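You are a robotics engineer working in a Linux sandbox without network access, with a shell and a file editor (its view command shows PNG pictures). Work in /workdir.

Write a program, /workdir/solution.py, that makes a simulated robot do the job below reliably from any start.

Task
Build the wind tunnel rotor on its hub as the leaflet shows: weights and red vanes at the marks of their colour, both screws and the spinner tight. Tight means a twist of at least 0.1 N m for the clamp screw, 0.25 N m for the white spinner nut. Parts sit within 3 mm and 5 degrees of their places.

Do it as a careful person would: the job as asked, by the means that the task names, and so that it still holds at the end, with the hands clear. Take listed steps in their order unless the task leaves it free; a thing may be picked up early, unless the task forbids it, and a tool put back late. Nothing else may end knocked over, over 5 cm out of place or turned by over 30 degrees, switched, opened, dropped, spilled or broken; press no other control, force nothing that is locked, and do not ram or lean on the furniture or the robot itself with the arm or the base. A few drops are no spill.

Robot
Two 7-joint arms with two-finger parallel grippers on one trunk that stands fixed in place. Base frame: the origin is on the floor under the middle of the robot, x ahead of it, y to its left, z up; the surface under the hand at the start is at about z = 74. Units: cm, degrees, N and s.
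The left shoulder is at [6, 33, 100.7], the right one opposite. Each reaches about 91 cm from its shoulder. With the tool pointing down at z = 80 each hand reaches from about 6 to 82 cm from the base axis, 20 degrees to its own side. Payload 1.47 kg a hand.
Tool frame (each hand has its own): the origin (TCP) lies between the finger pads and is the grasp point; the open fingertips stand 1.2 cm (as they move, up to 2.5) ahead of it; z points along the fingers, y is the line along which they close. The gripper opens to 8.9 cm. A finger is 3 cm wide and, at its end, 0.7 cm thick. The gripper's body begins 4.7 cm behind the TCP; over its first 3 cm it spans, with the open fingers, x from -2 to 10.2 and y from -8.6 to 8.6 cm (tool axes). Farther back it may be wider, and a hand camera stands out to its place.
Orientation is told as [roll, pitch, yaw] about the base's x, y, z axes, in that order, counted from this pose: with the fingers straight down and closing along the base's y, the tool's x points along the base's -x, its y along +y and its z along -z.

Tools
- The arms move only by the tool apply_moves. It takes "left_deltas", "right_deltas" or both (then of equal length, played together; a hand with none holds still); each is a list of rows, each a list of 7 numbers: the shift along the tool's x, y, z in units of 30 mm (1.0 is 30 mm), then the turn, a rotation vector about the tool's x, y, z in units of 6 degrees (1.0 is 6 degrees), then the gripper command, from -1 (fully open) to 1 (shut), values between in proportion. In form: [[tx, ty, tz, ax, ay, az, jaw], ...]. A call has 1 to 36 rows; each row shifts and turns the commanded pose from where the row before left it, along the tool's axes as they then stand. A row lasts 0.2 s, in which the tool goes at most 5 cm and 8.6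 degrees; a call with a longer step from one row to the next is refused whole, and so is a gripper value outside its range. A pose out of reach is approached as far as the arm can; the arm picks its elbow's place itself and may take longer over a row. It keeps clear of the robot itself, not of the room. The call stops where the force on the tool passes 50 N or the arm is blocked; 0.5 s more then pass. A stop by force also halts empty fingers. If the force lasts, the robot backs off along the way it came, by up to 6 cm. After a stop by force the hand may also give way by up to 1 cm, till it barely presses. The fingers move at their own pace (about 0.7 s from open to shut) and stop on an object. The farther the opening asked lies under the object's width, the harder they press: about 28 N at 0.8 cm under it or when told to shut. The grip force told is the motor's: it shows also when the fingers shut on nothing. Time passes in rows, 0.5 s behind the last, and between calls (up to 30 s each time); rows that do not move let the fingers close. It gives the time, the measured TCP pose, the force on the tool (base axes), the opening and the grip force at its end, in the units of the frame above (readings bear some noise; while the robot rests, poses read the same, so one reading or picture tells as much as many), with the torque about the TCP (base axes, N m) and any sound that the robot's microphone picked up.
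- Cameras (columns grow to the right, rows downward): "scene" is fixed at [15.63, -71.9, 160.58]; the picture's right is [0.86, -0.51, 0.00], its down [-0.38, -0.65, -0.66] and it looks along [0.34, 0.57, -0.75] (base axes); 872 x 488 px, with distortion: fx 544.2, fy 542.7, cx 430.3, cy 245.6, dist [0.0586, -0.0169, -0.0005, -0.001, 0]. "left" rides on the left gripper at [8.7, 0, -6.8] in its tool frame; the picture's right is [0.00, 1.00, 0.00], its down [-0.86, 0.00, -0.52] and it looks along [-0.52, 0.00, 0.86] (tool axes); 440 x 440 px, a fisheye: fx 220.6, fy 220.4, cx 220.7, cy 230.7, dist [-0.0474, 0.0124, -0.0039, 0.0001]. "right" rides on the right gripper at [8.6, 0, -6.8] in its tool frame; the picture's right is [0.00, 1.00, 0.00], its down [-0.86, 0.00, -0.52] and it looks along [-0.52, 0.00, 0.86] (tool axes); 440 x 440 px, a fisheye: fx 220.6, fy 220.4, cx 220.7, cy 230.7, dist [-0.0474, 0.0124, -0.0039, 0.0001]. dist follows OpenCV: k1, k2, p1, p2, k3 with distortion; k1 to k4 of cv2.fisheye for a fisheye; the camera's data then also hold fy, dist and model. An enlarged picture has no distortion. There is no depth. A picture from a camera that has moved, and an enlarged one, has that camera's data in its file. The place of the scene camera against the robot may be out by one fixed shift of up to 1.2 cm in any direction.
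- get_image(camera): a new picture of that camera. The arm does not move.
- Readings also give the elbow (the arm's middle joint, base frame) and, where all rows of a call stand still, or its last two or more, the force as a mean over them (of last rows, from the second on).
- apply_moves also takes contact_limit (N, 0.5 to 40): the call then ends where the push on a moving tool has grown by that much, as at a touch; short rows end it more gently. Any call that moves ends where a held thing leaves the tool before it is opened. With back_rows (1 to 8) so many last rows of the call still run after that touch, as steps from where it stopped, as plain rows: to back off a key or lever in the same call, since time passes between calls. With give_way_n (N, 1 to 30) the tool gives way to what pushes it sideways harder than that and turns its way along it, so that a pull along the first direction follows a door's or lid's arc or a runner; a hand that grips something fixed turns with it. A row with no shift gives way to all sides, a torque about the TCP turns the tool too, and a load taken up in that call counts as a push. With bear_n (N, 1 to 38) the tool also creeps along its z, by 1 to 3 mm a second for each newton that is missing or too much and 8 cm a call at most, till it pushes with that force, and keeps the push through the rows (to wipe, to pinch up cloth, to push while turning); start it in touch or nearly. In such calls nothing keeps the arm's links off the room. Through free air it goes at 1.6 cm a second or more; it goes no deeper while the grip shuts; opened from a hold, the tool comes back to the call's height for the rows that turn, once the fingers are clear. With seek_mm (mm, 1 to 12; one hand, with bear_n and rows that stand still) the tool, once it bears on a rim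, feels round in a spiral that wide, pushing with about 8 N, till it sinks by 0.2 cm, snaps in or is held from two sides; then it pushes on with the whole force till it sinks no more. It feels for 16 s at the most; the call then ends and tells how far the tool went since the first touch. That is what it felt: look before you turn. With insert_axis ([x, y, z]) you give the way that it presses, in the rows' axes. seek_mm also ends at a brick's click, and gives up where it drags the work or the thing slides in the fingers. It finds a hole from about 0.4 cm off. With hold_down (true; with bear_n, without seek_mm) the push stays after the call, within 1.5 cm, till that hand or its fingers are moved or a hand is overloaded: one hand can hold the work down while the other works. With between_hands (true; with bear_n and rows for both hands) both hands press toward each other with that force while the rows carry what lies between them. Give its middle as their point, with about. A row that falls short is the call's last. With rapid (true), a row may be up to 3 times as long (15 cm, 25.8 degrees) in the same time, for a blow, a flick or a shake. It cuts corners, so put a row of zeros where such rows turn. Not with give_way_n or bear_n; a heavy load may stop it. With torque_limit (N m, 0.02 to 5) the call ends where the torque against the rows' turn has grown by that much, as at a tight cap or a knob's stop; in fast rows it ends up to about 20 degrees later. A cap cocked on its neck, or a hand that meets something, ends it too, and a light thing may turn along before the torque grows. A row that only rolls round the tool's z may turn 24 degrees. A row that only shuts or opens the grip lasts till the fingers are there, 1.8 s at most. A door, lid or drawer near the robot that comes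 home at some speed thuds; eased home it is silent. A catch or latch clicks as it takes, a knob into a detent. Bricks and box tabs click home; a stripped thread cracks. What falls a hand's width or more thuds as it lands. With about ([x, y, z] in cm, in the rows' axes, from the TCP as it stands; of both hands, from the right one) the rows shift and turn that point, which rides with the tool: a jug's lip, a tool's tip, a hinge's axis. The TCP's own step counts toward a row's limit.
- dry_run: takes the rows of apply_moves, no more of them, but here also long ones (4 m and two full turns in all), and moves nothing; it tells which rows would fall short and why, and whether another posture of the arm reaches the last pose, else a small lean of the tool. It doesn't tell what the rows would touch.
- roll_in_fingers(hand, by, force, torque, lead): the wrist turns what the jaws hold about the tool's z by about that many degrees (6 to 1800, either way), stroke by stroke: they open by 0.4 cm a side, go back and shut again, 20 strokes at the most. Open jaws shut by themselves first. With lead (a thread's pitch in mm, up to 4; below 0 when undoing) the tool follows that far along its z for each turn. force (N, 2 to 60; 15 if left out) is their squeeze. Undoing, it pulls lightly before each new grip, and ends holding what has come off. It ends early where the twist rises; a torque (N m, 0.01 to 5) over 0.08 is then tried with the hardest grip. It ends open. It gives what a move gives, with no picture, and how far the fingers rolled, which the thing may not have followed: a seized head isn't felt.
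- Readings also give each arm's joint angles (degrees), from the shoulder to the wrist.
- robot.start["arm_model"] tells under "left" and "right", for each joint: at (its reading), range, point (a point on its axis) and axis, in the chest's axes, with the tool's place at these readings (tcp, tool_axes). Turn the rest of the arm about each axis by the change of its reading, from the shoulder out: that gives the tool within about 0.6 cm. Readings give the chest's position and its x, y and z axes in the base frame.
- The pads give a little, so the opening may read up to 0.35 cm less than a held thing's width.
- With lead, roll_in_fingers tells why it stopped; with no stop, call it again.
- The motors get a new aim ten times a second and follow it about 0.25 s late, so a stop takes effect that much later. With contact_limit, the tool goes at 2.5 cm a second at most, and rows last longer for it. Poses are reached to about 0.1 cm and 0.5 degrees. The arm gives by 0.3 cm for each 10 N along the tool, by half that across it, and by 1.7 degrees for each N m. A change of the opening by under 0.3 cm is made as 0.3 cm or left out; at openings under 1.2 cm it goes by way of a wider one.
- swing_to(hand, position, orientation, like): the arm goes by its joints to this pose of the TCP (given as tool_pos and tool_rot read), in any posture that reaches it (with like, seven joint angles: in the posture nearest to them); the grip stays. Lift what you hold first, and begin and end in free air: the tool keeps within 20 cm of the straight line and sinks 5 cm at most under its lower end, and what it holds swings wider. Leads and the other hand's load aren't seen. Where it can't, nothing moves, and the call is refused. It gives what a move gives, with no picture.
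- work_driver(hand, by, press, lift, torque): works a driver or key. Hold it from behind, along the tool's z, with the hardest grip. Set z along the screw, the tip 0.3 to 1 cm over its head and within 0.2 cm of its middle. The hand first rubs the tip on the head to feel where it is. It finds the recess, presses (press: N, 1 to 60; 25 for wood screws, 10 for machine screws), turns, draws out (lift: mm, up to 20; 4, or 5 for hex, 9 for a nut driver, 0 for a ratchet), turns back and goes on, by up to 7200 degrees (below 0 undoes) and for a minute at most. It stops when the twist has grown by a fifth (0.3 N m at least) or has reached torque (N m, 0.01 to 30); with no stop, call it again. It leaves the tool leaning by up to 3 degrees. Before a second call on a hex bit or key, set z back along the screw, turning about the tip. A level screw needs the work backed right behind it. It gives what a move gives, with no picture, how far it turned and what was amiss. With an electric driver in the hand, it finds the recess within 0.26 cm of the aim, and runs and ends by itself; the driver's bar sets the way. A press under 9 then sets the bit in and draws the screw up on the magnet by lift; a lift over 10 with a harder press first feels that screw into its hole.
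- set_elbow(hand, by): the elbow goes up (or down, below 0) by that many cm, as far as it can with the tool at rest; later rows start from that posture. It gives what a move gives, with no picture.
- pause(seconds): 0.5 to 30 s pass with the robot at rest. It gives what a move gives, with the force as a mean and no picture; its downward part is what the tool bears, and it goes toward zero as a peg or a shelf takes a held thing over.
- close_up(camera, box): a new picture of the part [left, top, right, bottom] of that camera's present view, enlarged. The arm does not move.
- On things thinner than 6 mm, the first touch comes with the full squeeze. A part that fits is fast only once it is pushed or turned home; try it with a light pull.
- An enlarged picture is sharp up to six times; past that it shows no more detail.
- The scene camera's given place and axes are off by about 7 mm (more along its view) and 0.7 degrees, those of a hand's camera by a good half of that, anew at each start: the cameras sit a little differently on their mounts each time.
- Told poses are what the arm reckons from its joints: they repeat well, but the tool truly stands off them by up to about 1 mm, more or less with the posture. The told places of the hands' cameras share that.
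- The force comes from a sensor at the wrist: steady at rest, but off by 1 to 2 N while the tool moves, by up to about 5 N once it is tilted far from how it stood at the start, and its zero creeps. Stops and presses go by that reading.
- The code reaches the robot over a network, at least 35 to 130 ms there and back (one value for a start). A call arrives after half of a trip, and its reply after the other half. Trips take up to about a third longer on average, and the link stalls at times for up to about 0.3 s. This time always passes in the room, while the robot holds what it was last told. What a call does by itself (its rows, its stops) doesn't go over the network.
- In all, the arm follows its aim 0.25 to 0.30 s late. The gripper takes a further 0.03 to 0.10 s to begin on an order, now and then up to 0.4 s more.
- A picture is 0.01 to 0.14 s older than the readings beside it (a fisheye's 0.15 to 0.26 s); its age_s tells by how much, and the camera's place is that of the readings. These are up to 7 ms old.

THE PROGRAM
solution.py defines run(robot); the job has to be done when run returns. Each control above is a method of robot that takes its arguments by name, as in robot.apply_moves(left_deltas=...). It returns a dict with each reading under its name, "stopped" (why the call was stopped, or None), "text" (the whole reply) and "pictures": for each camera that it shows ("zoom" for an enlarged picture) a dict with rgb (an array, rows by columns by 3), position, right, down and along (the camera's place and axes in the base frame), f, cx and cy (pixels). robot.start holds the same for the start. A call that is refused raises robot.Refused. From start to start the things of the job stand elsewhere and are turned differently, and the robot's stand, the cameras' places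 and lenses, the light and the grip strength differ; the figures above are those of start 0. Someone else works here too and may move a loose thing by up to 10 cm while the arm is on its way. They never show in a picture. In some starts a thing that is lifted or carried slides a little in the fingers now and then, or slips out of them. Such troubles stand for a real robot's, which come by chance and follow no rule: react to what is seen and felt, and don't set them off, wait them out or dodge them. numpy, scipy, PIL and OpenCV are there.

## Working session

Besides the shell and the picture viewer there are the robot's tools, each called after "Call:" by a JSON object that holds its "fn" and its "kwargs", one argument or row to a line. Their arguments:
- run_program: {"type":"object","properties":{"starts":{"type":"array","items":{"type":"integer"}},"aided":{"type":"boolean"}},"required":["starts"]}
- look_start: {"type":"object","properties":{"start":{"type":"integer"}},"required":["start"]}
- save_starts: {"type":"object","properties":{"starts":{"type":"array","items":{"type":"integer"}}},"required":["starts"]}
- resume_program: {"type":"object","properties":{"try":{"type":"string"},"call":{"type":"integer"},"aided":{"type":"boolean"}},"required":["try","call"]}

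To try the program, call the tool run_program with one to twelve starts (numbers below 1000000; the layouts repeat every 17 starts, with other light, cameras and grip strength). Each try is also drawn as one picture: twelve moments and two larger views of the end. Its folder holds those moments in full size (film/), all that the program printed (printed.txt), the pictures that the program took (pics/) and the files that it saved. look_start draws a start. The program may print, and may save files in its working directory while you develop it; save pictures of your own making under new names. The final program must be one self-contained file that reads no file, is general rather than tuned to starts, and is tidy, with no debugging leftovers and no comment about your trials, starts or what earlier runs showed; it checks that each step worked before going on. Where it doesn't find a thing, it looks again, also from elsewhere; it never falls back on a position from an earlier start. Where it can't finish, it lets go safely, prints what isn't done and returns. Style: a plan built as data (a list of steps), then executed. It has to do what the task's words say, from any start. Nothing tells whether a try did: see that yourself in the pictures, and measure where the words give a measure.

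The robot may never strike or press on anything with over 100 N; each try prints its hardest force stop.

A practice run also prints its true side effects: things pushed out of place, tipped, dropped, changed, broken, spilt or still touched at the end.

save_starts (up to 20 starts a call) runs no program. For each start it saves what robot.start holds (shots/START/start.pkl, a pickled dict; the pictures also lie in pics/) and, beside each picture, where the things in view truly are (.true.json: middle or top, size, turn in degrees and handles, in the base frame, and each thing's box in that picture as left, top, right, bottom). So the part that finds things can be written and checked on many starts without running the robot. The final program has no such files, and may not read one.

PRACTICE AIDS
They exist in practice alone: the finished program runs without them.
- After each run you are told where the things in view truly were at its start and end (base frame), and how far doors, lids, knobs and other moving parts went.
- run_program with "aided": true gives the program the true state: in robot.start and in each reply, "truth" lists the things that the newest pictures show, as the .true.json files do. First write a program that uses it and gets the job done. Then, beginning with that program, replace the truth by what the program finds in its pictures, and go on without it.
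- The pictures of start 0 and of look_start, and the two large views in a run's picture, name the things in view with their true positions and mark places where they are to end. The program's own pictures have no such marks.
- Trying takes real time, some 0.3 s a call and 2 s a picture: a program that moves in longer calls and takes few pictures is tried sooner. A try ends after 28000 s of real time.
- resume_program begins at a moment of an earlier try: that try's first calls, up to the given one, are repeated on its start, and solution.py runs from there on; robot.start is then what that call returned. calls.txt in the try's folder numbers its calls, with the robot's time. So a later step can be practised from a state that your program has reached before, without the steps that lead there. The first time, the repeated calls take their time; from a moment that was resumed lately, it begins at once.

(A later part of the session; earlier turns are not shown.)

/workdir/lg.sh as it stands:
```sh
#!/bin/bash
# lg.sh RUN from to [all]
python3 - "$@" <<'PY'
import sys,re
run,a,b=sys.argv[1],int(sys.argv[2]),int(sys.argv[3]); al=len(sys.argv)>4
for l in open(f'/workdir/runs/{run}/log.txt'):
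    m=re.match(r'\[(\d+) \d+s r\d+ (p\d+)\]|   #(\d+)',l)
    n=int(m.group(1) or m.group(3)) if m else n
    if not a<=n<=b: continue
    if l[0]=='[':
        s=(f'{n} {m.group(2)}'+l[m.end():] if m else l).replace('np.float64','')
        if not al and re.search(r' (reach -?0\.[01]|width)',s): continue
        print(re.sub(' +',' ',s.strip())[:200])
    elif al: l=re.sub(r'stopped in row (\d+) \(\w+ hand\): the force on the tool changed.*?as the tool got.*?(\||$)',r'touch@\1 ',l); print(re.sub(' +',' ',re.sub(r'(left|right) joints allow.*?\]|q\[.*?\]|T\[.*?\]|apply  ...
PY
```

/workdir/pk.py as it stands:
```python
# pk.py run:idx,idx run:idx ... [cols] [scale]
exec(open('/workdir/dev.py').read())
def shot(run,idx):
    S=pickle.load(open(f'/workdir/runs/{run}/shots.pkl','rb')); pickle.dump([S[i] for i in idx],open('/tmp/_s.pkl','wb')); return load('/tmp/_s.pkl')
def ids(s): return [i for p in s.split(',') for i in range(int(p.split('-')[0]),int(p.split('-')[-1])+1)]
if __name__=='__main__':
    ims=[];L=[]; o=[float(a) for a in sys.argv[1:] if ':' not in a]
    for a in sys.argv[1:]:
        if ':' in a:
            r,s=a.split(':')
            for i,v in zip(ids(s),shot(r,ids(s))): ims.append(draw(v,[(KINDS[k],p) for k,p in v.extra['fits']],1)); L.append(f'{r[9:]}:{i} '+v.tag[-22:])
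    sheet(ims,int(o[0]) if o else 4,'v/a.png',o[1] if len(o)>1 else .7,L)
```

```bash
cd /workdir && ./lg.sh 041_start97 626 676 a | cut -c1-210; ./lg.sh 041_start97 700 711 | cut -c1-200;  ./lg.sh 041_start97 753 764 | cut -c1-200; ./lg.sh 041_start97 783 832 a | cut -c1-200
```

```text
626 p132 sight screw [-0.02 -0.02] 0.20 0.94
 #627 r 3 p[50.83 -3.39 78.48] r[0.0 0.0 -21.7] F[0.4 -1.3 0.5] w1.05 g28.2 
627 p132 width 1.05 1.08
 #628 r 5 contact_limit: 25 p[50.79 -3.4 80.0] r[-0.1 0.0 -21.7] F[0.5 -1.3 0.2] w1.05 g28.0 
 #629 r 36 p[52.9 -23.89 87.92] r[0.0 0.0 70.7] F[0.5 -1.5 0.0] w1.05 g27.9 
 #630 r 3 p[52.89 -23.89 87.72] r[-0.1 -0.1 70.8] F[0.5 -1.2 -0.1] w1.05 g27.5 
631 p133 load [-0. -0.05 0.04] 0.00 1.00
 #632 r 2 p[52.91 -23.96 86.14] r[-0.1 -0.1 70.8] F[0.5 -1.1 0.3] w1.05 g28.1 
 #633 r 2 p[52.82 -23.85 86.17] r[0.2 0.4 70.3] F[0.6 -1.2 0.4] w1.05 g27.3 
 #634 r 2 p[52.82 -24.0 86.16] r[-0.1 -0.1 70.3] F[0.3 -1.1 0.3] w1.05 g28.0 
 #635 r 2 p[52.83 -23.87 86.18] r[-0.1 -0.1 70.8] F[0.5 -1.2 0.1] w1.05 g28.6 
 #636 r 14 contact_limit: 2.5 p[52.9 -23.94 85.21] r[-0.2 0.0 70.8] F[2.4 -3.1 0.0] w1.05 g27.4 touch@11 touch@11
636 p133 insert screw -0.05 [ 2.4 -3.1 0. ] [ 0.08 -0.01]
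 #637 r 6 contact_limit: 6 p[52.85 -23.91 86.01] r[-0.1 -0.1 70.8] F[0.6 -1.4 0.1] w1.05 g28.2 
 #638 r 2 p[52.86 -23.91 86.22] r[-0.1 -0.1 70.8] F[0.4 -1.3 0.3] w1.05 g27.6 
 #639 r 2 p[52.99 -23.93 86.11] r[0.6 0.1 70.3] F[0.3 -1.2 0.2] w1.05 g27.7 
 #640 r 14 contact_limit: 2.5 p[52.95 -23.93 85.21] r[0.7 0.1 70.3] F[-0.5 -1.7 0.0] w1.05 g28.1 touch@11 touch@11
640 p133 insert screw -0.05 [-0.5 -1.7 0. ] [0.13 0. ]
 #641 r 6 contact_limit: 6 p[52.96 -23.93 85.22] r[0.6 0.1 70.3] F[0.1 -1.7 0.3] w1.05 g27.8 touch@4 touch@4
 #642 r 3 p[52.95 -23.93 85.21] r[0.6 0.1 70.3] F[0.3 -1.5 0.4] w1.64 g0.0 
 #643 r 5 p[53.02 -23.95 92.73] r[0.4 0.0 70.3] F[0.7 -1.5 0.1] w1.64 g0.1 
643 p133 STEP fit screw 2
643 p133 route screw [50.88 1.01 75.76] [('right', 1.08, 3.0)]
 #644 r 36 p[50.5 1.13 96.06] r[0.0 -0.1 -21.5] F[0.6 -1.2 0.2] w2.04 g0.0 
 #645 r 6 p[50.49 1.16 85.9] r[0.0 0.0 -21.7] F[0.6 -1.4 0.2] w2.04 g0.0 
646 p134 sight screw [ 0.17 -0.13] 0.17 0.95
 #647 r 17 contact_limit: 4.0 p[50.72 1.01 78.44] r[0.0 -0.1 -21.7] F[0.6 -1.3 0.2] w2.04 g0.1 
647 p134 reach 0.02 [-0. 0. -0.02]
648 p135 sight screw [-0.01 -0.06] 0.02 0.92
 #649 r 3 p[50.71 0.99 78.43] r[0.0 -0.1 -21.7] F[0.7 -1.3 0.4] w1.05 g27.5 
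649 p135 width 1.05 1.08
 #650 r 7 contact_limit: 25 p[50.74 1.04 81.0] r[0.0 -0.1 -21.7] F[0.3 -1.3 0.5] w1.05 g28.5 
 #651 r 36 p[51.19 -31.7 93.0] r[-0.1 -0.1 70.6] F[0.9 -1.3 0.6] w1.05 g28.5 
 #652 r 6 p[51.17 -31.65 87.77] r[-0.1 0.0 70.7] F[0.7 -1.0 0.7] w1.05 g27.9 
653 p136 load [-0.14 -0.04 -0.17] 0.00 0.89
 #654 l 29 p[56.51 -20.13 92.23] r[-40.8 20.7 12.5] F[0.0 0.1 -1.1] w8.88 g0.1 
 #655 l 1 p[56.5 -20.12 92.28] r[-40.8 20.7 12.5] F[0.1 0.4 -1.0] w8.88 g0.0 
 #657 l 29 p[33.03 45.06 113.94] r[0.3 -0.1 -160.2] F[0.9 -0.4 0.4] w8.88 g0.1 
658 p138 load2 [0.12 0.2 0.09] 0.11 0.94 1
 #659 r 2 p[51.4 -31.69 86.34] r[-0.1 -0.1 70.7] F[0.7 -1.2 0.6] w1.05 g28.1 
 #660 r 2 p[51.33 -31.58 86.39] r[-0.1 -0.1 70.7] F[0.7 -1.0 0.6] w1.05 g27.5 
 #661 r 2 p[51.4 -31.65 86.27] r[-0.1 -0.1 70.7] F[0.8 -1.1 0.5] w1.05 g27.8 
 #662 r 14 contact_limit: 2.5 p[51.44 -31.62 85.01] r[-0.1 -0.1 70.7] F[0.0 -1.2 1.8] w1.05 g28.2 
662 p138 insert screw -0.38 [ 0. -1.2 1.8] [0.07 0. ]
 #663 r 6 contact_limit: 6 p[51.4 -31.61 85.83] r[-0.1 -0.1 70.7] F[0.7 -1.2 0.5] w1.05 g28.2 
 #664 r 2 p[51.5 -31.64 86.22] r[-0.1 -0.1 70.2] F[0.6 -1.2 0.7] w1.05 g27.7 
 #665 r 14 contact_limit: 2.5 p[51.57 -31.62 85.45] r[-0.1 0.0 70.2] F[0.5 -1.4 0.8] w1.05 g28.3 touch@12 touch@12
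665 p138 insert screw 0.06 [ 0.5 -1.4 0.8] [0.2 0. ]
 #666 r 6 contact_limit: 6 p[51.59 -31.63 86.22] r[-0.1 -0.1 70.2] F[0.3 -1.2 0.7] w1.05 g27.5 
 #667 r 2 p[51.46 -31.49 86.32] r[0.3 -0.3 70.7] F[0.5 -1.2 0.8] w1.05 g27.8 
 #668 r 14 contact_limit: 2.5 p[51.42 -31.5 85.4] r[0.3 -0.3 70.7] F[0.4 -1.6 0.7] w1.05 g27.8 touch@12 touch@12
668 p138 insert screw 0.01 [ 0.4 -1.6 0.7] [0.05 0.12]
 #669 r 6 contact_limit: 6 p[51.43 -31.48 86.18] r[0.3 -0.3 70.7] F[0.6 -1.1 0.5] w1.05 g28.3 
 #670 r 2 p[51.28 -31.44 86.28] r[-0.1 -0.1 70.7] F[0.6 -1.0 0.6] w1.05 g27.8 
 #671 r 14 contact_limit: 2.5 p[51.3 -31.48 85.02] r[-0.1 0.0 70.7] F[0.7 -1.3 0.7] w1.05 g27.6 
671 p138 insert screw -0.37 [ 0.7 -1.3 0.7] [-0.07 0.14]
 #672 r 6 contact_limit: 6 p[51.26 -31.47 85.85] r[-0.1 -0.1 70.7] F[0.5 -1.2 0.4] w1.05 g28.4 
 #673 r 2 p[51.23 -31.62 86.26] r[-0.1 -0.1 70.7] F[0.6 -1.2 0.4] w1.05 g27.9 
 #674 r 14 contact_limit: 2.5 p[51.2 -31.64 85.09] r[-0.1 0.0 70.7] F[0.4 -1.3 0.6] w1.05 g28.0 
674 p138 insert screw -0.30 [ 0.4 -1.3 0.6] [-0.17 -0.02]
 #675 r 6 contact_limit: 6 p[51.2 -31.64 85.9] r[-0.1 -0.1 70.7] F[0.5 -1.2 0.5] w1.05 g27.8 
 #676 r 2 p[51.26 -31.73 86.22] r[-0.1 -0.1 70.7] F[0.6 -1.2 0.5] w1.05 g28.3 
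703 p139 load [-0.04 -0.04 -0.08] 0.00 0.79
709 p141 load2 [ 0.16 0.08 -0.04] 0.02 0.83 1
711 p141 insert screw 0.06 [ 0.2 -1.5 1.1] [-0.01 0.02]
756 p142 load [-0.07 0.04 -0.13] 0.00 0.69
762 p144 load2 [ 0.12 0.02 -0.04] 0.02 0.75 1
764 p144 insert screw 0.08 [ 0.1 -1.4 1.4] [ 0.02 -0. ]
 #783 r 14 contact_limit: 2.5 p[51.67 -31.49 85.26] r[-0.1 -0.1 70.5] F[0.1 -1.6 1.2] w1.05 g28.2 touch@13 touch@13
783 p144 insert screw -0.05 [ 0.1 -1.6 1.2] [ 0.12 -0.1 ]
 #784 r 6 contact_limit: 6 p[51.65 -31.49 86.05] r[-0.1 -0.1 70.5] F[0.3 -1.7 0.8] w1.05 g27.9 
 #785 r 2 p[51.77 -31.26 86.18] r[0.0 0.0 70.5] F[-1.9 -3.6 1.1] w1.05 g27.4 
 #786 r 14 contact_limit: 2.5 p[51.82 -31.31 86.0] r[-0.1 -0.1 70.5] F[-0.1 -2.4 0.3] w1.05 g27.5 touch@5 touch@5
786 p144 insert screw 0.69 [-0.1 -2.4 0.3] [0.27 0.08]
 #787 r 6 contact_limit: 6 p[51.83 -31.22 86.83] r[-0.2 -0.1 70.5] F[0.3 -1.6 0.7] w1.05 g27.6 
 #788 r 3 p[51.69 -31.13 86.61] r[-0.2 -0.2 70.4] F[-0.1 -3.7 6.3] w1.05 g27.8 
 #789 r 2 p[51.7 -31.12 86.61] r[-0.3 -0.1 70.8] F[0.4 -4.9 11.7] w1.05 g27.3 
 #790 r 1 contact_limit: 1 p[51.68 -31.11 86.63] r[-0.3 -0.2 70.8] F[0.4 -1.5 0.8] w1.05 g27.7 touch@1 touch@1
790 p144 TROUBLE fit screw 2 the right arm met something on its way
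 #791 r 5 contact_limit: 25 p[51.69 -31.1 88.11] r[-0.3 -0.2 70.8] F[0.0 -1.9 0.4] w1.05 g28.2 
 #792 r 29 p[56.98 -2.06 81.48] r[0.2 0.1 -149.0] F[0.4 -1.7 0.7] w1.05 g28.2 
 #793 r 16 contact_limit: 4.0 p[57.05 -2.03 76.76] r[0.2 0.1 -148.5] F[0.6 -1.9 1.2] w1.05 g28.0 touch@15 touch@15
 #794 r 3 p[57.05 -2.03 76.76] r[-0.3 0.0 -148.5] F[0.3 -1.7 0.5] w1.64 g0.0 
 #795 r 5 p[56.97 -2.07 84.23] r[-0.3 0.0 -148.5] F[0.1 -1.9 0.3] w1.64 g0.0 
795 p144 STEP fit screw 2
 #796 r 7 p[58.33 -2.71 82.49] r[0.1 0.1 165.8] F[0.4 -1.9 0.7] w8.88 g0.1 
 #797 r 1 p[58.3 -2.67 82.45] r[0.1 0.1 165.9] F[0.5 -1.8 0.7] w8.88 g0.0 
 #799 r 4 p[50.51 -0.8 83.09] r[0.0 14.9 166.0] F[0.2 -1.7 0.9] w8.88 g0.0 
 #800 r 1 p[50.53 -0.79 83.09] r[0.0 14.9 166.0] F[0.3 -1.6 0.9] w8.88 g0.0 
 #802 r 29 p[56.29 -1.76 82.46] r[-0.2 -0.3 -14.3] F[0.3 -1.7 0.9] w8.88 g0.1 
 #803 r 1 p[56.27 -1.77 82.45] r[-0.2 -0.3 -14.4] F[0.2 -1.7 0.8] w8.88 g0.0 
804 p147 examined screw [57.26 -2.26 74.07] [-0.48 0.11 0.7 ] 0.00 0.92
804 p147 route screw [56.78 -2.16 74.78] [('right', 1.08, 1.8)]
 #805 r 36 p[56.8 -1.91 84.56] r[1.0 0.3 115.2] F[0.6 -2.0 1.2] w2.08 g0.1 
 #806 r 5 p[56.8 -1.81 84.81] r[0.2 -0.1 89.5] F[0.0 -1.8 0.8] w2.08 g0.0 
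807 p148 sight screw [ 0.04 -0.04] 0.19 0.98
 #808 r 16 contact_limit: 4.0 p[56.88 -1.89 77.39] r[0.3 0.0 89.6] F[0.2 -1.8 0.6] w2.08 g0.1 
808 p148 reach -0.04 [ 0.04 -0.06 0.04]
809 p149 sight screw [0.01 0.08] 0.04 0.97
 #810 r 3 p[56.88 -1.89 77.41] r[0.2 0.0 89.6] F[0.2 -1.7 0.6] w1.07 g27.8 
810 p149 width 1.07 1.08
 #811 r 5 contact_limit: 25 p[56.86 -1.93 78.88] r[0.2 -0.1 89.6] F[0.0 -1.7 0.5] w1.07 g27.7 
 #812 r 36 p[51.2 -31.66 88.95] r[0.1 0.2 -94.7] F[0.1 -1.7 0.8] w1.07 g28.7 
 #813 r 2 p[51.18 -31.67 87.69] r[0.1 0.2 -94.7] F[0.2 -1.6 0.8] w1.07 g28.3 
814 p150 load [-0.04 -0.04 -0.05] 0.00 0.97
 #815 r 2 p[51.33 -31.61 86.09] r[-0.2 -0.2 -94.2] F[0.2 -1.7 0.8] w1.07 g28.1 
 #816 r 14 contact_limit: 2.5 p[51.29 -31.62 85.17] r[-0.3 -0.2 -94.2] F[-0.3 -0.5 0.6] w1.07 g28.0 touch@11 touch@11
816 p150 insert screw -0.02 [-0.3 -0.5 0.6] [ 0.01 -0.01]
 #817 r 6 contact_limit: 6 p[51.3 -31.67 85.96] r[0.0 -0.2 -94.2] F[0.0 -1.5 0.8] w1.07 g28.0 
 #818 r 2 p[51.43 -31.69 86.04] r[0.3 0.2 -94.8] F[0.1 -1.7 0.6] w1.07 g27.9 
 #819 r 2 p[51.46 -31.55 86.15] r[0.0 -0.2 -94.2] F[0.0 -1.6 0.8] w1.07 g27.2 
 #820 r 2 p[51.45 -31.53 86.05] r[0.0 -0.2 -94.2] F[0.0 -1.8 0.8] w1.07 g28.1 
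 #821 r 2 p[51.45 -31.7 86.16] r[0.3 0.2 -94.8] F[-0.1 -1.5 0.7] w1.07 g27.6 
 #822 r 15 contact_limit: 2.5 p[51.29 -31.64 85.28] r[-0.1 0.1 -94.7] F[-1.8 -2.1 0.6] w1.07 g28.4 touch@11 touch@11
822 p150 insert screw 0.09 [-1.8 -2.1 0.6] [ 0.01 -0.03]
 #823 r 6 contact_limit: 6 p[51.51 -31.66 86.09] r[-0.2 0.1 -94.7] F[-0.1 -1.7 0.6] w1.07 g27.8 
 #824 r 2 p[51.52 -31.5 86.08] r[0.2 0.5 -94.2] F[0.0 -1.9 0.6] w1.07 g28.0 
 #825 r 2 p[51.35 -31.48 86.09] r[0.2 -0.3 -94.2] F[-0.3 -1.7 0.5] w1.07 g27.6 
 #826 r 14 contact_limit: 2.5 p[51.44 -31.5 85.29] r[0.2 -0.3 -94.2] F[-0.2 -1.6 1.1] w1.07 g27.2 touch@12 touch@12
826 p150 insert screw 0.10 [-0.2 -1.6 1.1] [0.16 0.11]
 #827 r 6 contact_limit: 6 p[51.29 -31.59 85.16] r[-0.2 -0.4 -94.3] F[-2.7 -3.3 0.8] w1.07 g27.9 touch@3 touch@3
 #828 r 3 p[51.44 -31.49 85.14] r[0.1 -0.1 -94.3] F[-0.2 -1.7 1.0] w1.64 g0.1 
 #829 r 5 p[51.39 -31.45 92.69] r[0.1 -0.1 -94.2] F[-0.2 -2.0 0.5] w1.64 g0.1 
829 p150 STEP tighten screw 1
 #830 r 32 p[40.25 -79.23 108.91] r[0.1 0.2 46.8] F[0.2 -1.5 0.9] w8.88 g0.1 
 #831 r 1 p[40.24 -79.22 108.92] r[0.1 0.2 46.8] F[0.2 -1.6 0.9] w8.88 g0.1 
```

```bash
cd /workdir && export OMP_NUM_THREADS=1 && python3 pk.py 041_start97:132-143 4 0.75
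```

```text
(no output)
```

View /workdir/v/a.png

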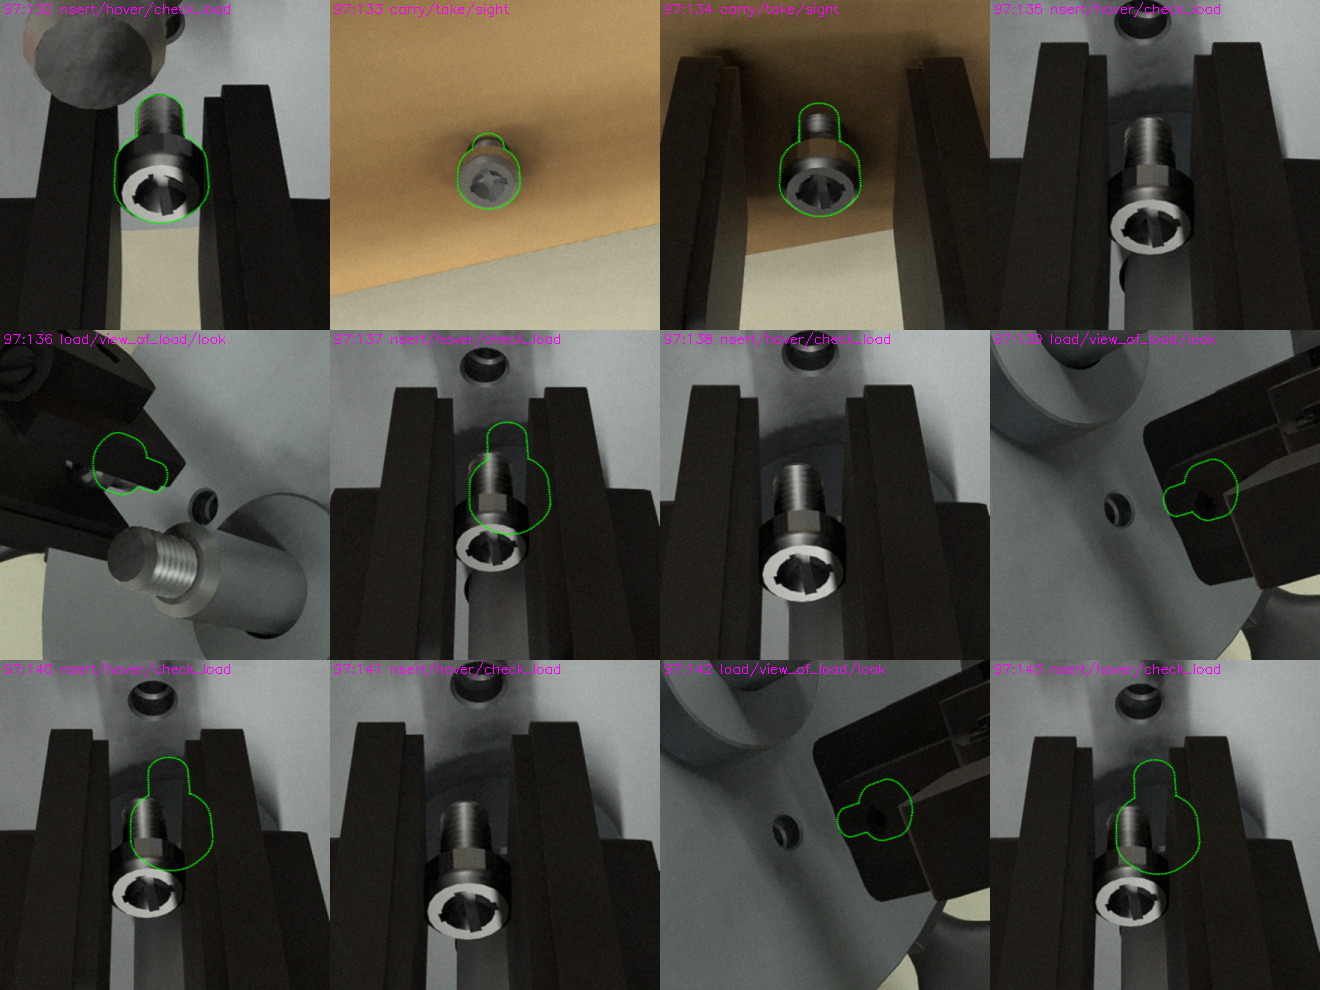

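```bash
cd /workdir && cat src/20_fit.py | sed -n 95,269p; cat dev.py | head -90
```

```text
        colours.append(np.median(small[even & (grey > 0.65 * np.percentile(grey[even], 90))], 0))
    return np.median([c[1] / c for c in colours], 0).astype(np.float32)


# How much a pixel is of each colour, from its redness r and blueness b (logarithms of
# their ratio to green) and from its lightness against the bench's.
COLOURS = {
    "red": lambda r, b, light: ramp(r, 0.2, 0.75) * ramp(b + 0.3 * r, -0.12, 0.0),
    "orange": lambda r, b, light: ramp(r, 0.3, 0.52) * ramp(b + 0.3 * r, 0.0, -0.1),
    "green": lambda r, b, light: ramp(r, -0.1, -0.42) * ramp(b, 0.05, -0.05),
    "blue": lambda r, b, light: ramp(b - r, 0.3, 0.95),
    "yellow": lambda r, b, light: ramp(b + 1.7 * np.abs(r), -0.02, -0.2) * ramp(light, 0.1, 0.2),
    "wood": lambda r, b, light: (ramp(r - b, 0.1, 0.32) * ramp(r, 0.5, 0.38)
                                 * ramp(b + 1.7 * r, -0.2, -0.05) * ramp(b + 0.3 * r, 0.0, -0.05)),
    "steel": lambda r, b, light: ramp(b - r / 2, 0.025, 0.14) * ramp(b - r, 0.5, 0.35),
    "white": lambda r, b, light: ramp(b - r / 2, 0.02, 0.06) * ramp(b - r, 0.4, 0.3) * ramp(light, 0.45, 0.65),
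    "black": lambda r, b, light: (ramp(light - 1.5 * np.clip(b, 0, 0.12), 0.65, 0.25)
                                  * ramp(r - b, 0.3, 0.05) * ramp(b - r, 0.5, 0.3)),
    "vivid": lambda r, b, light: ramp(np.abs(r - b + 0.15), 0.1, 0.9),
    "not bench": lambda r, b, light: 1 - ramp(np.hypot(r, b), 0.11, 0.06) * ramp(light, 0.42, 0.6),
}


@functools.lru_cache(maxsize=3)
def tints(view):
    """A view's balanced picture, with the redness, blueness and lightness of each pixel."""
    rgb = cv2.GaussianBlur(view.rgb.astype(np.float32), (0, 0), 0.8) * view.balance
    r, g, b = cv2.split(cv2.log(rgb + 12))
    r, b, light = r - g, b - g, sum(cv2.split(rgb)) / 3
    bench = light[(r * r + b * b < 0.04 ** 2) & (light > 70) & (light < 240)]
    level = np.percentile(bench[::7], 60) if len(bench) > 3000 else 170.0
    return rgb, r, b, light / float(level)


@functools.lru_cache(maxsize=48)
def channel(view, name):
    """An image in which things of this colour are high.

    "any" keeps all three colours. "metal" is what glints or is darker than its surroundings.
    "glare" is where a small spot is so bright that it has lost its yellow.
    "clutter" is neither bench nor wood. "print" is where thin dark lines lie close together on a light ground.
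    """
    rgb, r, b, light = tints(view)

    def closed(image, cm, operation=cv2.MORPH_CLOSE):
        side = 2 * max(2, int(cm / 2 * view.scale(view.at_height(view.size / 2, BENCH)))) + 1
        return cv2.morphologyEx(image, operation, np.ones((side, side)))
    if name == "any":
        return rgb / 200
    if name == "metal":
        white = COLOURS["white"](r, b, light)
        glint = white - closed(closed(white, 2.5), 2.5, cv2.MORPH_OPEN)
        return np.maximum(ramp(light / (closed(light, 2) + 0.01), 0.85, 0.6), glint)
    if name == "glare":
        bright = ramp(light / (closed(closed(light, 2.5), 2.5, cv2.MORPH_OPEN) + 0.01), 1.05, 1.12)
        return closed(bright * ramp(b + 1.7 * np.abs(r), -0.2, -0.12), 0.3, cv2.MORPH_DILATE)
    if name == "clutter":
        return COLOURS["not bench"](r, b, light) * (1 - COLOURS["wood"](r, b, light))
    if name == "print":
        ground = closed(light, 0.5)
        lines = ramp(light / (ground + 0.01), 0.94, 0.88) * ramp(ground, 0.45, 0.6) * ramp(np.hypot(r, b), 0.16, 0.1)
        return closed(closed(lines, 5), 5, cv2.MORPH_OPEN)
    return COLOURS[name](r, b, light).astype(np.float32)


# ---------------------------------------------------------- fitting shapes

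def edge_strength(view, colour, pixels, normals, offsets):
    """How sharply the colour falls off along each normal, at each offset."""
    profile = sample(channel(view, colour), pixels[:, None] + normals[:, None] * offsets[None, :, None])
    slope = -ndimage.gaussian_filter1d(profile, 1.6, axis=1, order=1) * 8
    return np.linalg.norm(slope, axis=2) if slope.ndim == 3 else slope


def visible_outline(view, shape, where, fingers, hide):
    spacing = float(np.clip(0.12 * view.scale(where[:3, 3]), 3, 6))
    points, normals = outline(view, shape, where, spacing)
    pixels = view.project(put(where, points))
    keep = view.shows(pixels, 3)
    if keep.any():
        keep &= sample(fingers, pixels) == 0
        for thing in hide:
            keep &= ~thing.hides(put(where, points), view.eye)
    return points[keep], pixels[keep], normals[keep]


def best_shift(view, traces, reach):
    """The shift in the picture, within reach pixels, at which these outlines meet most edges."""
    step = max(1.0, reach / 22)
    line = np.arange(-reach, reach + step / 2, step)
    shifts = np.stack(np.meshgrid(line, line), -1).reshape(-1, 2)
    total = np.zeros(len(shifts))
    thin = max(1, sum(len(t[2]) for t in traces) // 150)
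    for colour, _, pixels, normals in traces:
        image = cv2.GaussianBlur(channel(view, colour), (0, 0), step * 0.6)
        at = pixels[::thin, None] + shifts[None]
        across = normals[::thin, None] * (1 + step * 0.7)
        fall = sample(image, at - across) - sample(image, at + across)
        fall = np.linalg.norm(fall, axis=2) if fall.ndim == 3 else fall
        total += np.tanh(np.maximum(fall, 0) / 0.2).sum(0)
    return shifts[np.argmax(total * (1 - 0.1 * (shifts ** 2).sum(1) / reach ** 2))]


def find_edges(view, colour, pixels, normals, reach):
    """The nearest clear edge along each normal, and whether there is one."""
    offsets = np.arange(-reach - 3, reach + 3.1, 0.5)
    strength = edge_strength(view, colour, pixels, normals, offsets)
    before, here, after = strength[:, 4:-6], strength[:, 5:-5], strength[:, 6:-4]
    offsets = offsets[5:-5]
    merit = np.where((here >= before) & (here >= after), np.sqrt(np.maximum(here, 0)), 0)
    k = np.argmax(merit * np.exp(-0.6 * (offsets / reach) ** 2), 1)
    i = np.arange(len(k))
    bend = np.minimum(before[i, k] - 2 * here[i, k] + after[i, k], -1e-6)
    offset = offsets[k] + 0.25 * np.clip((before[i, k] - after[i, k]) / bend, -1, 1)
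    return pixels + normals * offset[:, None], merit[i, k] ** 2 > 0.055


def fit(views, features, guess, freedom, reach=0.3, search=0.0, hide=(), axes=None, arm=None):
    """Moves a model till its outlines lie on the edges in the views.

    features: (shape, colour) pairs. freedom: how far the guess may be off along and about
    the axes (the base's unless given). hide: things that may stand in the way.
    With arm, the mount of its camera is corrected as well.
    Returns the pose and the share of the outline that was found.
    """
    axes = np.eye(3) if axes is None else axes
    spread = np.r_[freedom, (0.5, 0.5, 0.7, 0.5, 0.5, 0.5) if arm else np.zeros(6)]
    free = np.flatnonzero(spread)
    x = np.zeros(12)
    if arm:
        x[6:] = np.r_[arm.fix[:3, 3], rotv(arm.fix)]
    masks = [cv2.dilate(silhouette(v, v.fingers), np.ones((7, 7), np.uint8)) for v in views]

    def unpack(x):
        where = pose(guess[:3, 3] + axes @ x[:3], rotm(axes @ x[3:6]) @ guess[:3, :3])
        return where, pose(x[6:9], rotm(x[9:]))

    def misses(x, matches):
        where, fix = unpack(x)
        return np.concatenate([
            ((v.project(put(where, points), v.told @ fix if arm else None) - edges) * normals).sum(1) / scale
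            for v, scale, points, edges, normals in matches])

    stages = ([search] if search else []) + [reach, reach * 0.7, reach * 0.45, reach * 0.3, 0.06]
    for stage, span in enumerate(stages):
        where, matches, count = unpack(x)[0], [], 0
        for view, mask in zip(views, masks):
            scale = view.scale(where[:3, 3])
            traces = [(colour, *visible_outline(view, shape, where, mask, hide)) for shape, colour in features]
            traces = [t for t in traces if len(t[1])]
            searching = search and stage == 0 and traces
            offset = best_shift(view, traces, span * scale) if searching else None
            for colour, points, pixels, normals in traces:
                count += len(points)
                if searching:
                    matches.append((view, scale, points, pixels + offset, normals))
                else:
                    edges, ok = find_edges(view, colour, pixels, normals, max(span * scale, 2.0))
                    matches.append((view, scale, points[ok], edges[ok], normals[ok]))
        if sum(len(m[2]) for m in matches) < 6:
            return guess, 0.0
        noise = np.concatenate([np.full(len(m[2]), max(span / 4, 0.025, 0.6 / m[1])) for m in matches])
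        for _ in range(3):
            miss = misses(x, matches)
            jac = np.array([(misses(x + 1e-3 * np.eye(12)[k], matches) - miss) / 1e-3 for k in free])
            weight = 0.2 / (noise ** 2 + miss ** 2)
            prior = 1 / spread[free] ** 2
            if len(free):
                x[free] -= np.linalg.solve((jac * weight) @ jac.T + np.diag(prior),
                                           jac @ (weight * miss) + prior * x[free])
        if arm:
            arm.fix = unpack(x)[1]
            for view in views:
                view.correct(arm.fix)
    return unpack(x)[0], float((np.abs(misses(x, matches)) < 2.4 * noise).sum() / count)
import glob,pickle,sys
for _f in sorted(glob.glob('/workdir/src/*.py')): exec(compile(open(_f).read(),_f,'exec'))
yaw_of=lambda m:heading(m[:3,0])
from scipy.optimize import least_squares
np.set_printoptions(precision=3,suppress=True,linewidth=150)
def load(path):
    out=[]
    for s in pickle.load(open(path,'rb')):
        t=s['told']
        v=View(dict(rgb=cv2.imdecode(s['png'],1),right=t[:3,0],down=t[:3,1],along=t[:3,2],position=t[:3,3],f=s['f'][0],fy=s['f'][1],cx=s['centre'][0],cy=s['centre'][1],model=s['model'],dist=s['dist']))
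        v.tag=s['tag']; v.tool=s['tool']; v.hand=s['hand']; v.mount=s['mount']; v.width=s['width']; v.q=s['q']; v.extra=s
        if s.get('fix') is not None: v.correct(s['fix'])
        if 'balance' in s: v.balance=s['balance']; v.fingers=placed(v.tool,finger_pieces(v.width)+[PALM])
        out.append(v)
    return out
def sheet(ims,nc,out,sc=1,labels=None):
    ims=[cv2.resize(np.ascontiguousarray(i),None,fx=sc,fy=sc,interpolation=cv2.INTER_AREA if sc<1 else cv2.INTER_CUBIC) for i in ims]
    ims=[cv2.cvtColor(i,cv2.COLOR_GRAY2RGB) if i.ndim==2 else i for i in ims]
    for k,i in enumerate(ims): cv2.putText(i,str(k if labels is None else labels[k]),(3,13),0,0.45,(255,0,255),1)
    H=max(i.shape[0] for i in ims); W=max(i.shape[1] for i in ims)
    ims=[cv2.copyMakeBorder(i,0,H-i.shape[0],0,W-i.shape[1],0) for i in ims]
    while len(ims)%nc: ims.append(np.zeros_like(ims[0]))
    cv2.imwrite(out,np.vstack([np.hstack(ims[i:i+nc]) for i in range(0,len(ims),nc)])[:,:,::-1])
class Fake:
    def __init__(s,n): s.start=pickle.load(open(f'/workdir/shots/{n}/start.pkl','rb'))
def survey_of(n,tag='survey'):
    al=load(f'/workdir/data/s{n}.pkl')
    for h in ('left','right'):
        b=white_balance([v for v in al if v.hand==h and v.tag.startswith('survey')])
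        for v in al:
            if v.hand==h: v.balance=b; v.fingers=placed(v.tool,finger_pieces(v.width)+[PALM])
    return [v for v in al if v.tag.startswith(tag)]
import json,time
def truth_of(n):
    T={}
    for f in glob.glob(f'/workdir/shots/{n%17}/pics/*.true.json'):
        for t in json.load(open(f))['things']: T[tuple(t['centre'])]=t
    return list(T.values())
KINDS={k.name:k for k in globals().values() if isinstance(k,Kind)}
def draw(v,things,sc=2,col=(0,255,0),feat=True):
    im=cv2.resize(v.rgb,None,fx=sc,fy=sc,interpolation=cv2.INTER_CUBIC)
    for k,w in things:
        for shape,_ in (k.features if feat else [(k.shape,0)]):
            p,_=outline(v,shape,w,3.0)
            for q in v.project(put(w,p)):
                if v.shows(q): cv2.circle(im,tuple(np.int32(((q+.5)*sc-.5)*4)),2,col,-1,cv2.LINE_AA,2)
    return im
def world_of(n): return [Thing(KINDS[a],b) for a,b in pickle.load(open(f'/workdir/data/w{n}.pkl','rb'))]

def trace(*a): print(*a)
def note(*a): pass
def states(run): return pickle.load(open(f'/workdir/runs/{run}/states.pkl','rb'))
def workplace(run,n=None,cls=None):
    S=states(run); r=Fake(0); r.start=S.pop('start'); s=S[n or max(S)]; w=(cls or globals().get('Job',Workplace))(r)
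    src=open('/workdir/exp/common.py').read(); exec(src[src.index('def restore'):src.index('STATES={}')],globals()); restore(w,s); return w
def show(run,idx,nc=4,out='v/a.png',sc=1):
    vs=load(f'/workdir/runs/{run}/shots.pkl'); idx=[i for i in idx if i<len(vs)]
    sheet([draw(vs[i],[(KINDS[k],p) for k,p in vs[i].extra['fits']],1) for i in idx],nc,out,sc,['%d %s'%(i,vs[i].tag[-30:]) for i in idx])
```

```bash
cd /workdir && sed -n 135,314p src/40_find.py; sed -n 1,60p src/30_arm.py
```

```text
    shares = [cv2.mean(channel(view, colour), silhouette(view, pieces))[0]
              for view in best_views(views, middle_of(pieces))]
    return float(np.mean(shares)) if shares else 0.0


def grain(views, thing, known):
    """How much fine pattern, such as a thread's, there is on a thing in the view that shows least of it."""
    grains = []
    for view in best_views(views, thing.middle):
        scale, light = view.scale(thing.middle), np.log(tints(view)[3] + 0.1)
        inside = cv2.erode(silhouette(view, thing.pieces), np.ones((int(0.25 * scale),) * 2)) > 0
        if inside.any() and exposure([view], thing, known) > 0.7:
            fine, coarse = (cv2.GaussianBlur(light, (0, 0), blur * scale) for blur in (0.012, 0.05))
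            grains.append(np.median(np.abs(fine - coarse)[inside]))
    return min(grains, default=0.0)


def exposure(views, thing, known):
    """The share of a thing that the known ones do not hide in these views."""
    points = put(thing.where, thing.kind.skin[:, :3])
    return float(np.mean([~np.any([other.hides(points, view.eye) for other in known], 0) for view in views] or 0))


def weigh(views, kind, guess, freedom, search, known):
    """The thing that fits these views best near the guess, with a quality from 0 to 1."""
    mark = kind.marked(guess)
    clear = [view for view in best_views(views, middle_of(mark), 4)
             if kind is not BRASS_WEIGHT or presence([view], "glare", mark) < 0.5]
    views = best_views(clear or views, middle_of(mark))
    where, share = fit(views, kind.features, guess, freedom, 0.35, search, known)
    if kind in (TRAY_KIND, CLAMP):      # only their holes tell which way round they lie
        share = (share + fit(views, kind.features[1:], where, (0.2, 0.2, 0, 0, 0, 1), 0.15, 0, known)[1]) / 2
    return Thing(kind, where, share * min(1.0, 2 * presence(views, kind.colour, kind.marked(where))))


def is_new(thing, known):
    return all(norm(thing.middle - other.middle) > 0.5 + 0.5 * min(thing.kind.radius, other.kind.radius)
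               for other in known if other.kind.radius < 2 * thing.kind.radius)


def footing(thing, known, propped):
    """How likely it is, from 0 to 1, that the bench and the known things bear a thing in this pose.

    A vane is borne on both sides of its balance point. A round part leans only on a prop and sinks into no top.
    """
    kind, points = thing.kind, thing.kind.skin

    def room(things, part=points, floor=BENCH):
        return clearance(things, part, [thing.where], floor=floor)
    needs_prop = propped and (kind.round or kind is CLAMP)
    if room(known, floor=0 if needs_prop else BENCH) > 0.7:
        return 0.0
    if kind in VANES:
        root = points[:, 0] < BALANCE_POINT
        return 1 - 0.4 * ramp(max(room(known, points[root]), room(known, points[~root])), 0.5, 1.0)
    return float(not kind.round or room([t for t in known if t.kind in LEDGES]) > -0.5)


def in_holders(survey, kind, known, seats=()):
    """What may be parts of this kind at their places in the tray or the rack, or in these seats."""
    holder, slots = SLOTS.get(kind, (None, []))
    places = [*seats, *(thing.where @ slot for thing in known if thing.kind is holder for slot in slots)]
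    freedom = PLAY_IN_SLOT.get(kind, (0.1, 0.1, 0, 0, 0, 0 if kind.round else 2))
    return [weigh(survey.views, kind, where, freedom, 0, known) for where in places
            if is_new(Thing(kind, where), known) and presence(survey.views, kind.colour, kind.marked(where)) > 0.2]


def lying_near(views, kind, guess, known, propped):
    """The thing that lies near the guess, flat or propped up by something."""
    freedom = (1, 1, 2, 15, 15, 15) if propped else (1, 1, 0, 0, 0, 10)
    search = 2.0 if propped else 2.5 if kind is LEAFLET else 0.6
    thing = weigh(views, kind, guess, freedom, search, known)
    in_sight = min(1.0, 0.3 + 1.4 * exposure(best_views(views, thing.middle), thing, known))
    thing.quality = (thing.quality * in_sight - 0.08 * propped) * footing(thing, known, propped)
    if kind.round and thing.corners[:, 2].min() < BENCH:
        thing.where = kind.settled(thing.where)
    return thing


def lying_about(survey, kind, known, propped=False):
    """What may be things of this kind lying on the survey's floor."""
    matches = [match for rest in kind.rests for match in survey.matches(kind, kind.settled(rest, survey.floor), 3)]
    things = []
    for (score, where), spin in itertools.product(matches, SPINS.get(kind, (0,))):
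        centre = pose(middle_of(kind.marked(where)))
        where = centre @ turn(z=spin) @ inv(centre) @ where
        faces_away = kind is LEAFLET and where[:2, 0] @ unit(where[:2, 3]) < 0.4
        if score > 0.55 * max(s for s, _ in matches) and not faces_away and is_new(Thing(kind, where), known):
            things.append(lying_near(survey.views, kind, where, known, propped))
            things[-1].quality *= min(1.0, 0.3 + 1.3 * score)
    return things


def rolled_over(views, vane, known):
    """The other ways in which a vane may lie along the same line."""
    return [lying_near(views, vane.kind, vane.where @ BLADE_AXIS @ turn(x=roll) @ inv(BLADE_AXIS), known, True)
            for roll in range(0, 360, 30)]


def on_end(views, screw, known):
    """The same screw standing on its tip or on its head, if one of these rare poses fits very well."""
    neck, floor = pose(put(screw.where, SHANK * EZ)), screw.corners[:, 2].min()
    things = (lying_near(views, screw.kind, screw.kind.settled(neck @ turn(y=tilt), floor), known, False)
              for tilt in (0, 180))
    return [thing for thing in things if thing.quality > 0.87]


def on_ledges(views, kind, known):
    """What may be parts of this kind that have fallen onto the tray, the rack, the hub or the disc."""
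    things = []
    for bearer in (t for t in known if t.kind in LEDGES and kind in GRIPS):
        seeing = [view for view in views if silhouette(view, bearer.pieces, 0.1).any()]
        middle, half = bearer.middle[:2], bearer.kind.radius + 2 * kind.radius
        if len(seeing) > 1:
            survey = Survey(seeing, middle - half, middle + half, known, bearer.where[2, 3] + LEDGES[bearer.kind])
            things += lying_about(survey, kind, known) + lying_about(survey, kind, known, propped=True)
    return things


def spot(survey, kind, count, known):
    """Up to count things of this kind that are not among the known ones."""
    found, maybe = [], in_holders(survey, kind, known)

    def accept(least, sure_from=0.45):
        before = len(found)
        for thing in sorted(maybe, key=lambda t: -t.quality):
            if len(found) < count and thing.quality > least and is_new(thing, known + found):
                thing.sure = thing.quality > sure_from and tilt_of(thing.where) < 1 and kind is not CLAMP
                found.append(thing)
                survey.cover([thing])
        return len(found) > before

    accept(0.4)
    while len(found) < count:
        maybe += lying_about(survey, kind, known + found)
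        if not accept(0.12 if kind is LEAFLET else 0.25):
            maybe += on_ledges(survey.views, kind, known + found)
            accept(0.3, sure_from=1)
            break
    return found


def identify(views, kind, place, known, seats):
    """The likeliest thing of this kind in close views of a place, or None."""
    half = kind.radius + 6
    survey = Survey(views, place[:2] - half, place[:2] + half, [t for t in known if t.kind is not HUB])
    best = Thing(kind, None, 0.0)
    for search in (lambda: in_holders(survey, kind, known, seats) + lying_about(survey, kind, known),
                   lambda: lying_about(survey, kind, known, propped=True) + on_ledges(views, kind, known),
                   lambda: rolled_over(views, best, known) if kind in VANES and best.quality else [],
                   lambda: on_end(views, best, known) if kind is CLAMP_SCREW and best.quality else []):
        for thing in search() if best.quality < 0.75 else ():
            if kind.colour == "metal":      # any shadow looks a little like it
                thing.quality *= ramp(thing.quality, 0.2, 0.65)
            if kind is CLAMP_SCREW and thing.quality > best.quality:
                thing.quality *= ramp(grain(views, thing, known), 0.015, 0.035)
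            best = max(best, thing, key=lambda t: t.quality)
    return best if best.quality else None


def in_fingers(own, other, kind, guess, hide, askew=0.0):
    """Where a held thing is, by the views of the hand that holds it and of the other: (pose, share found).

    It may have slid along the pads and turned between them, and may meet them so many degrees askew.
    Of a screw its own hand sees too little, so it is placed across the other's line of sight only.
    """
    if kind is CLAMP_SCREW:
        return fit([other], kind.features, guess, (0.5, 0.5, 0, 2, 2, 2), 0.2, 0.6, hide, other.pose[:3, :3])
    views, pads, axes, best = [own, other], own.tool @ shift(z=1.5), own.tool[:3, :3], (guess, 0.0)
    freedom = (1, 0.1, 1, askew, 15, 4 if kind is CLAMP else askew)
    for angle, search in ((0, 0), (0, 0.8), *itertools.product((0, -12, 12, -26, 26, -45, 45), [1.8])):
        turned = pads @ turn(y=angle) @ inv(pads) @ guess
        for searched in (views, [other]) if search else (views,):
            where, _ = fit(searched, kind.features, turned, freedom, 0.35, search, hide, axes)
            where, _ = fit(views, kind.features, where, freedom, 0.3, 0, hide, axes)
            share = np.mean([fit([view], kind.features, where, np.zeros(6), 0.1, 0, hide)[1] for view in views])
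            best = max(best, (where, share - 0.02 * search - abs(angle) / 500), key=lambda found: found[1])
        if search and best[1] > (0.8 if kind.colour == "metal" else 0.65):
            break
    return best


# ------------------------------------------------------------------ an arm

def line(start, goal, step=3.0):
    """The poses of a straight path, one for each row."""
    far, angle = gap(start, goal)
    n = max(1, math.ceil(max(far / step, angle / min(8.0, 3 * step + 1))))
    return [between(start, goal, k / n) for k in range(1, n + 1)]


def through(corners, step):
    """The poses of a path that goes straight from corner to corner."""
    return [where for a, b in zip(corners, corners[1:]) if gap(a, b)[0] > 1e-6 for where in line(a, b, step)]


class Arm:
    """One arm with its gripper and camera."""

    def __init__(self, robot, name):
        start = robot.start
        self.robot, self.name, self.reading = robot, name, start
        self.side = 1.0 if name == "left" else -1.0
        chest = pose(start["chest position"], np.array(start["chest axes"], float).T)
        self.chain = Chain(start["arm_model"][name], chest)
        self.home = upright((33, 45 * self.side, 114), 180 + 20 * self.side)
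        self.aim, self.opening = self.pose, FULL_OPENING
        self.lens = start["pictures"][name]
        self.mount, self.fix = inv(self.pose) @ View(self.lens).told, np.eye(4)
        self.balance = np.ones(3, np.float32)
        self.trail = [self.aim]             # its last way across the bench
        self.hub = None                     # the hub's pose as this arm reckons it
        self.load, self.grip = None, None   # what it holds, and how

    def read(self, what):
        return np.array(self.reading[f"{self.name}_{what}"], float)

    @property
    def pose(self):
        r = Rotation.from_euler("xyz", self.read("tool_rot"), degrees=True).as_matrix()
        return pose(self.read("tool_pos"), r @ DOWN)

    @property
    def width(self):
        return float(self.read("gripper_width"))

    @property
    def joints(self):
        return self.read("joint angles")

    @property
    def camera(self):
        """The camera's pose in the tool's frame."""
        return self.mount @ self.fix

    @property
    def skin(self):
        """Points on the hand and its load, or on the empty hand as it is and is to be, in the tool's frame."""
        if self.load:
            return np.vstack([hand(round(self.width, 1)).skin, carried(inv(self.grip.tool), self.load.kind.skin)])
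```

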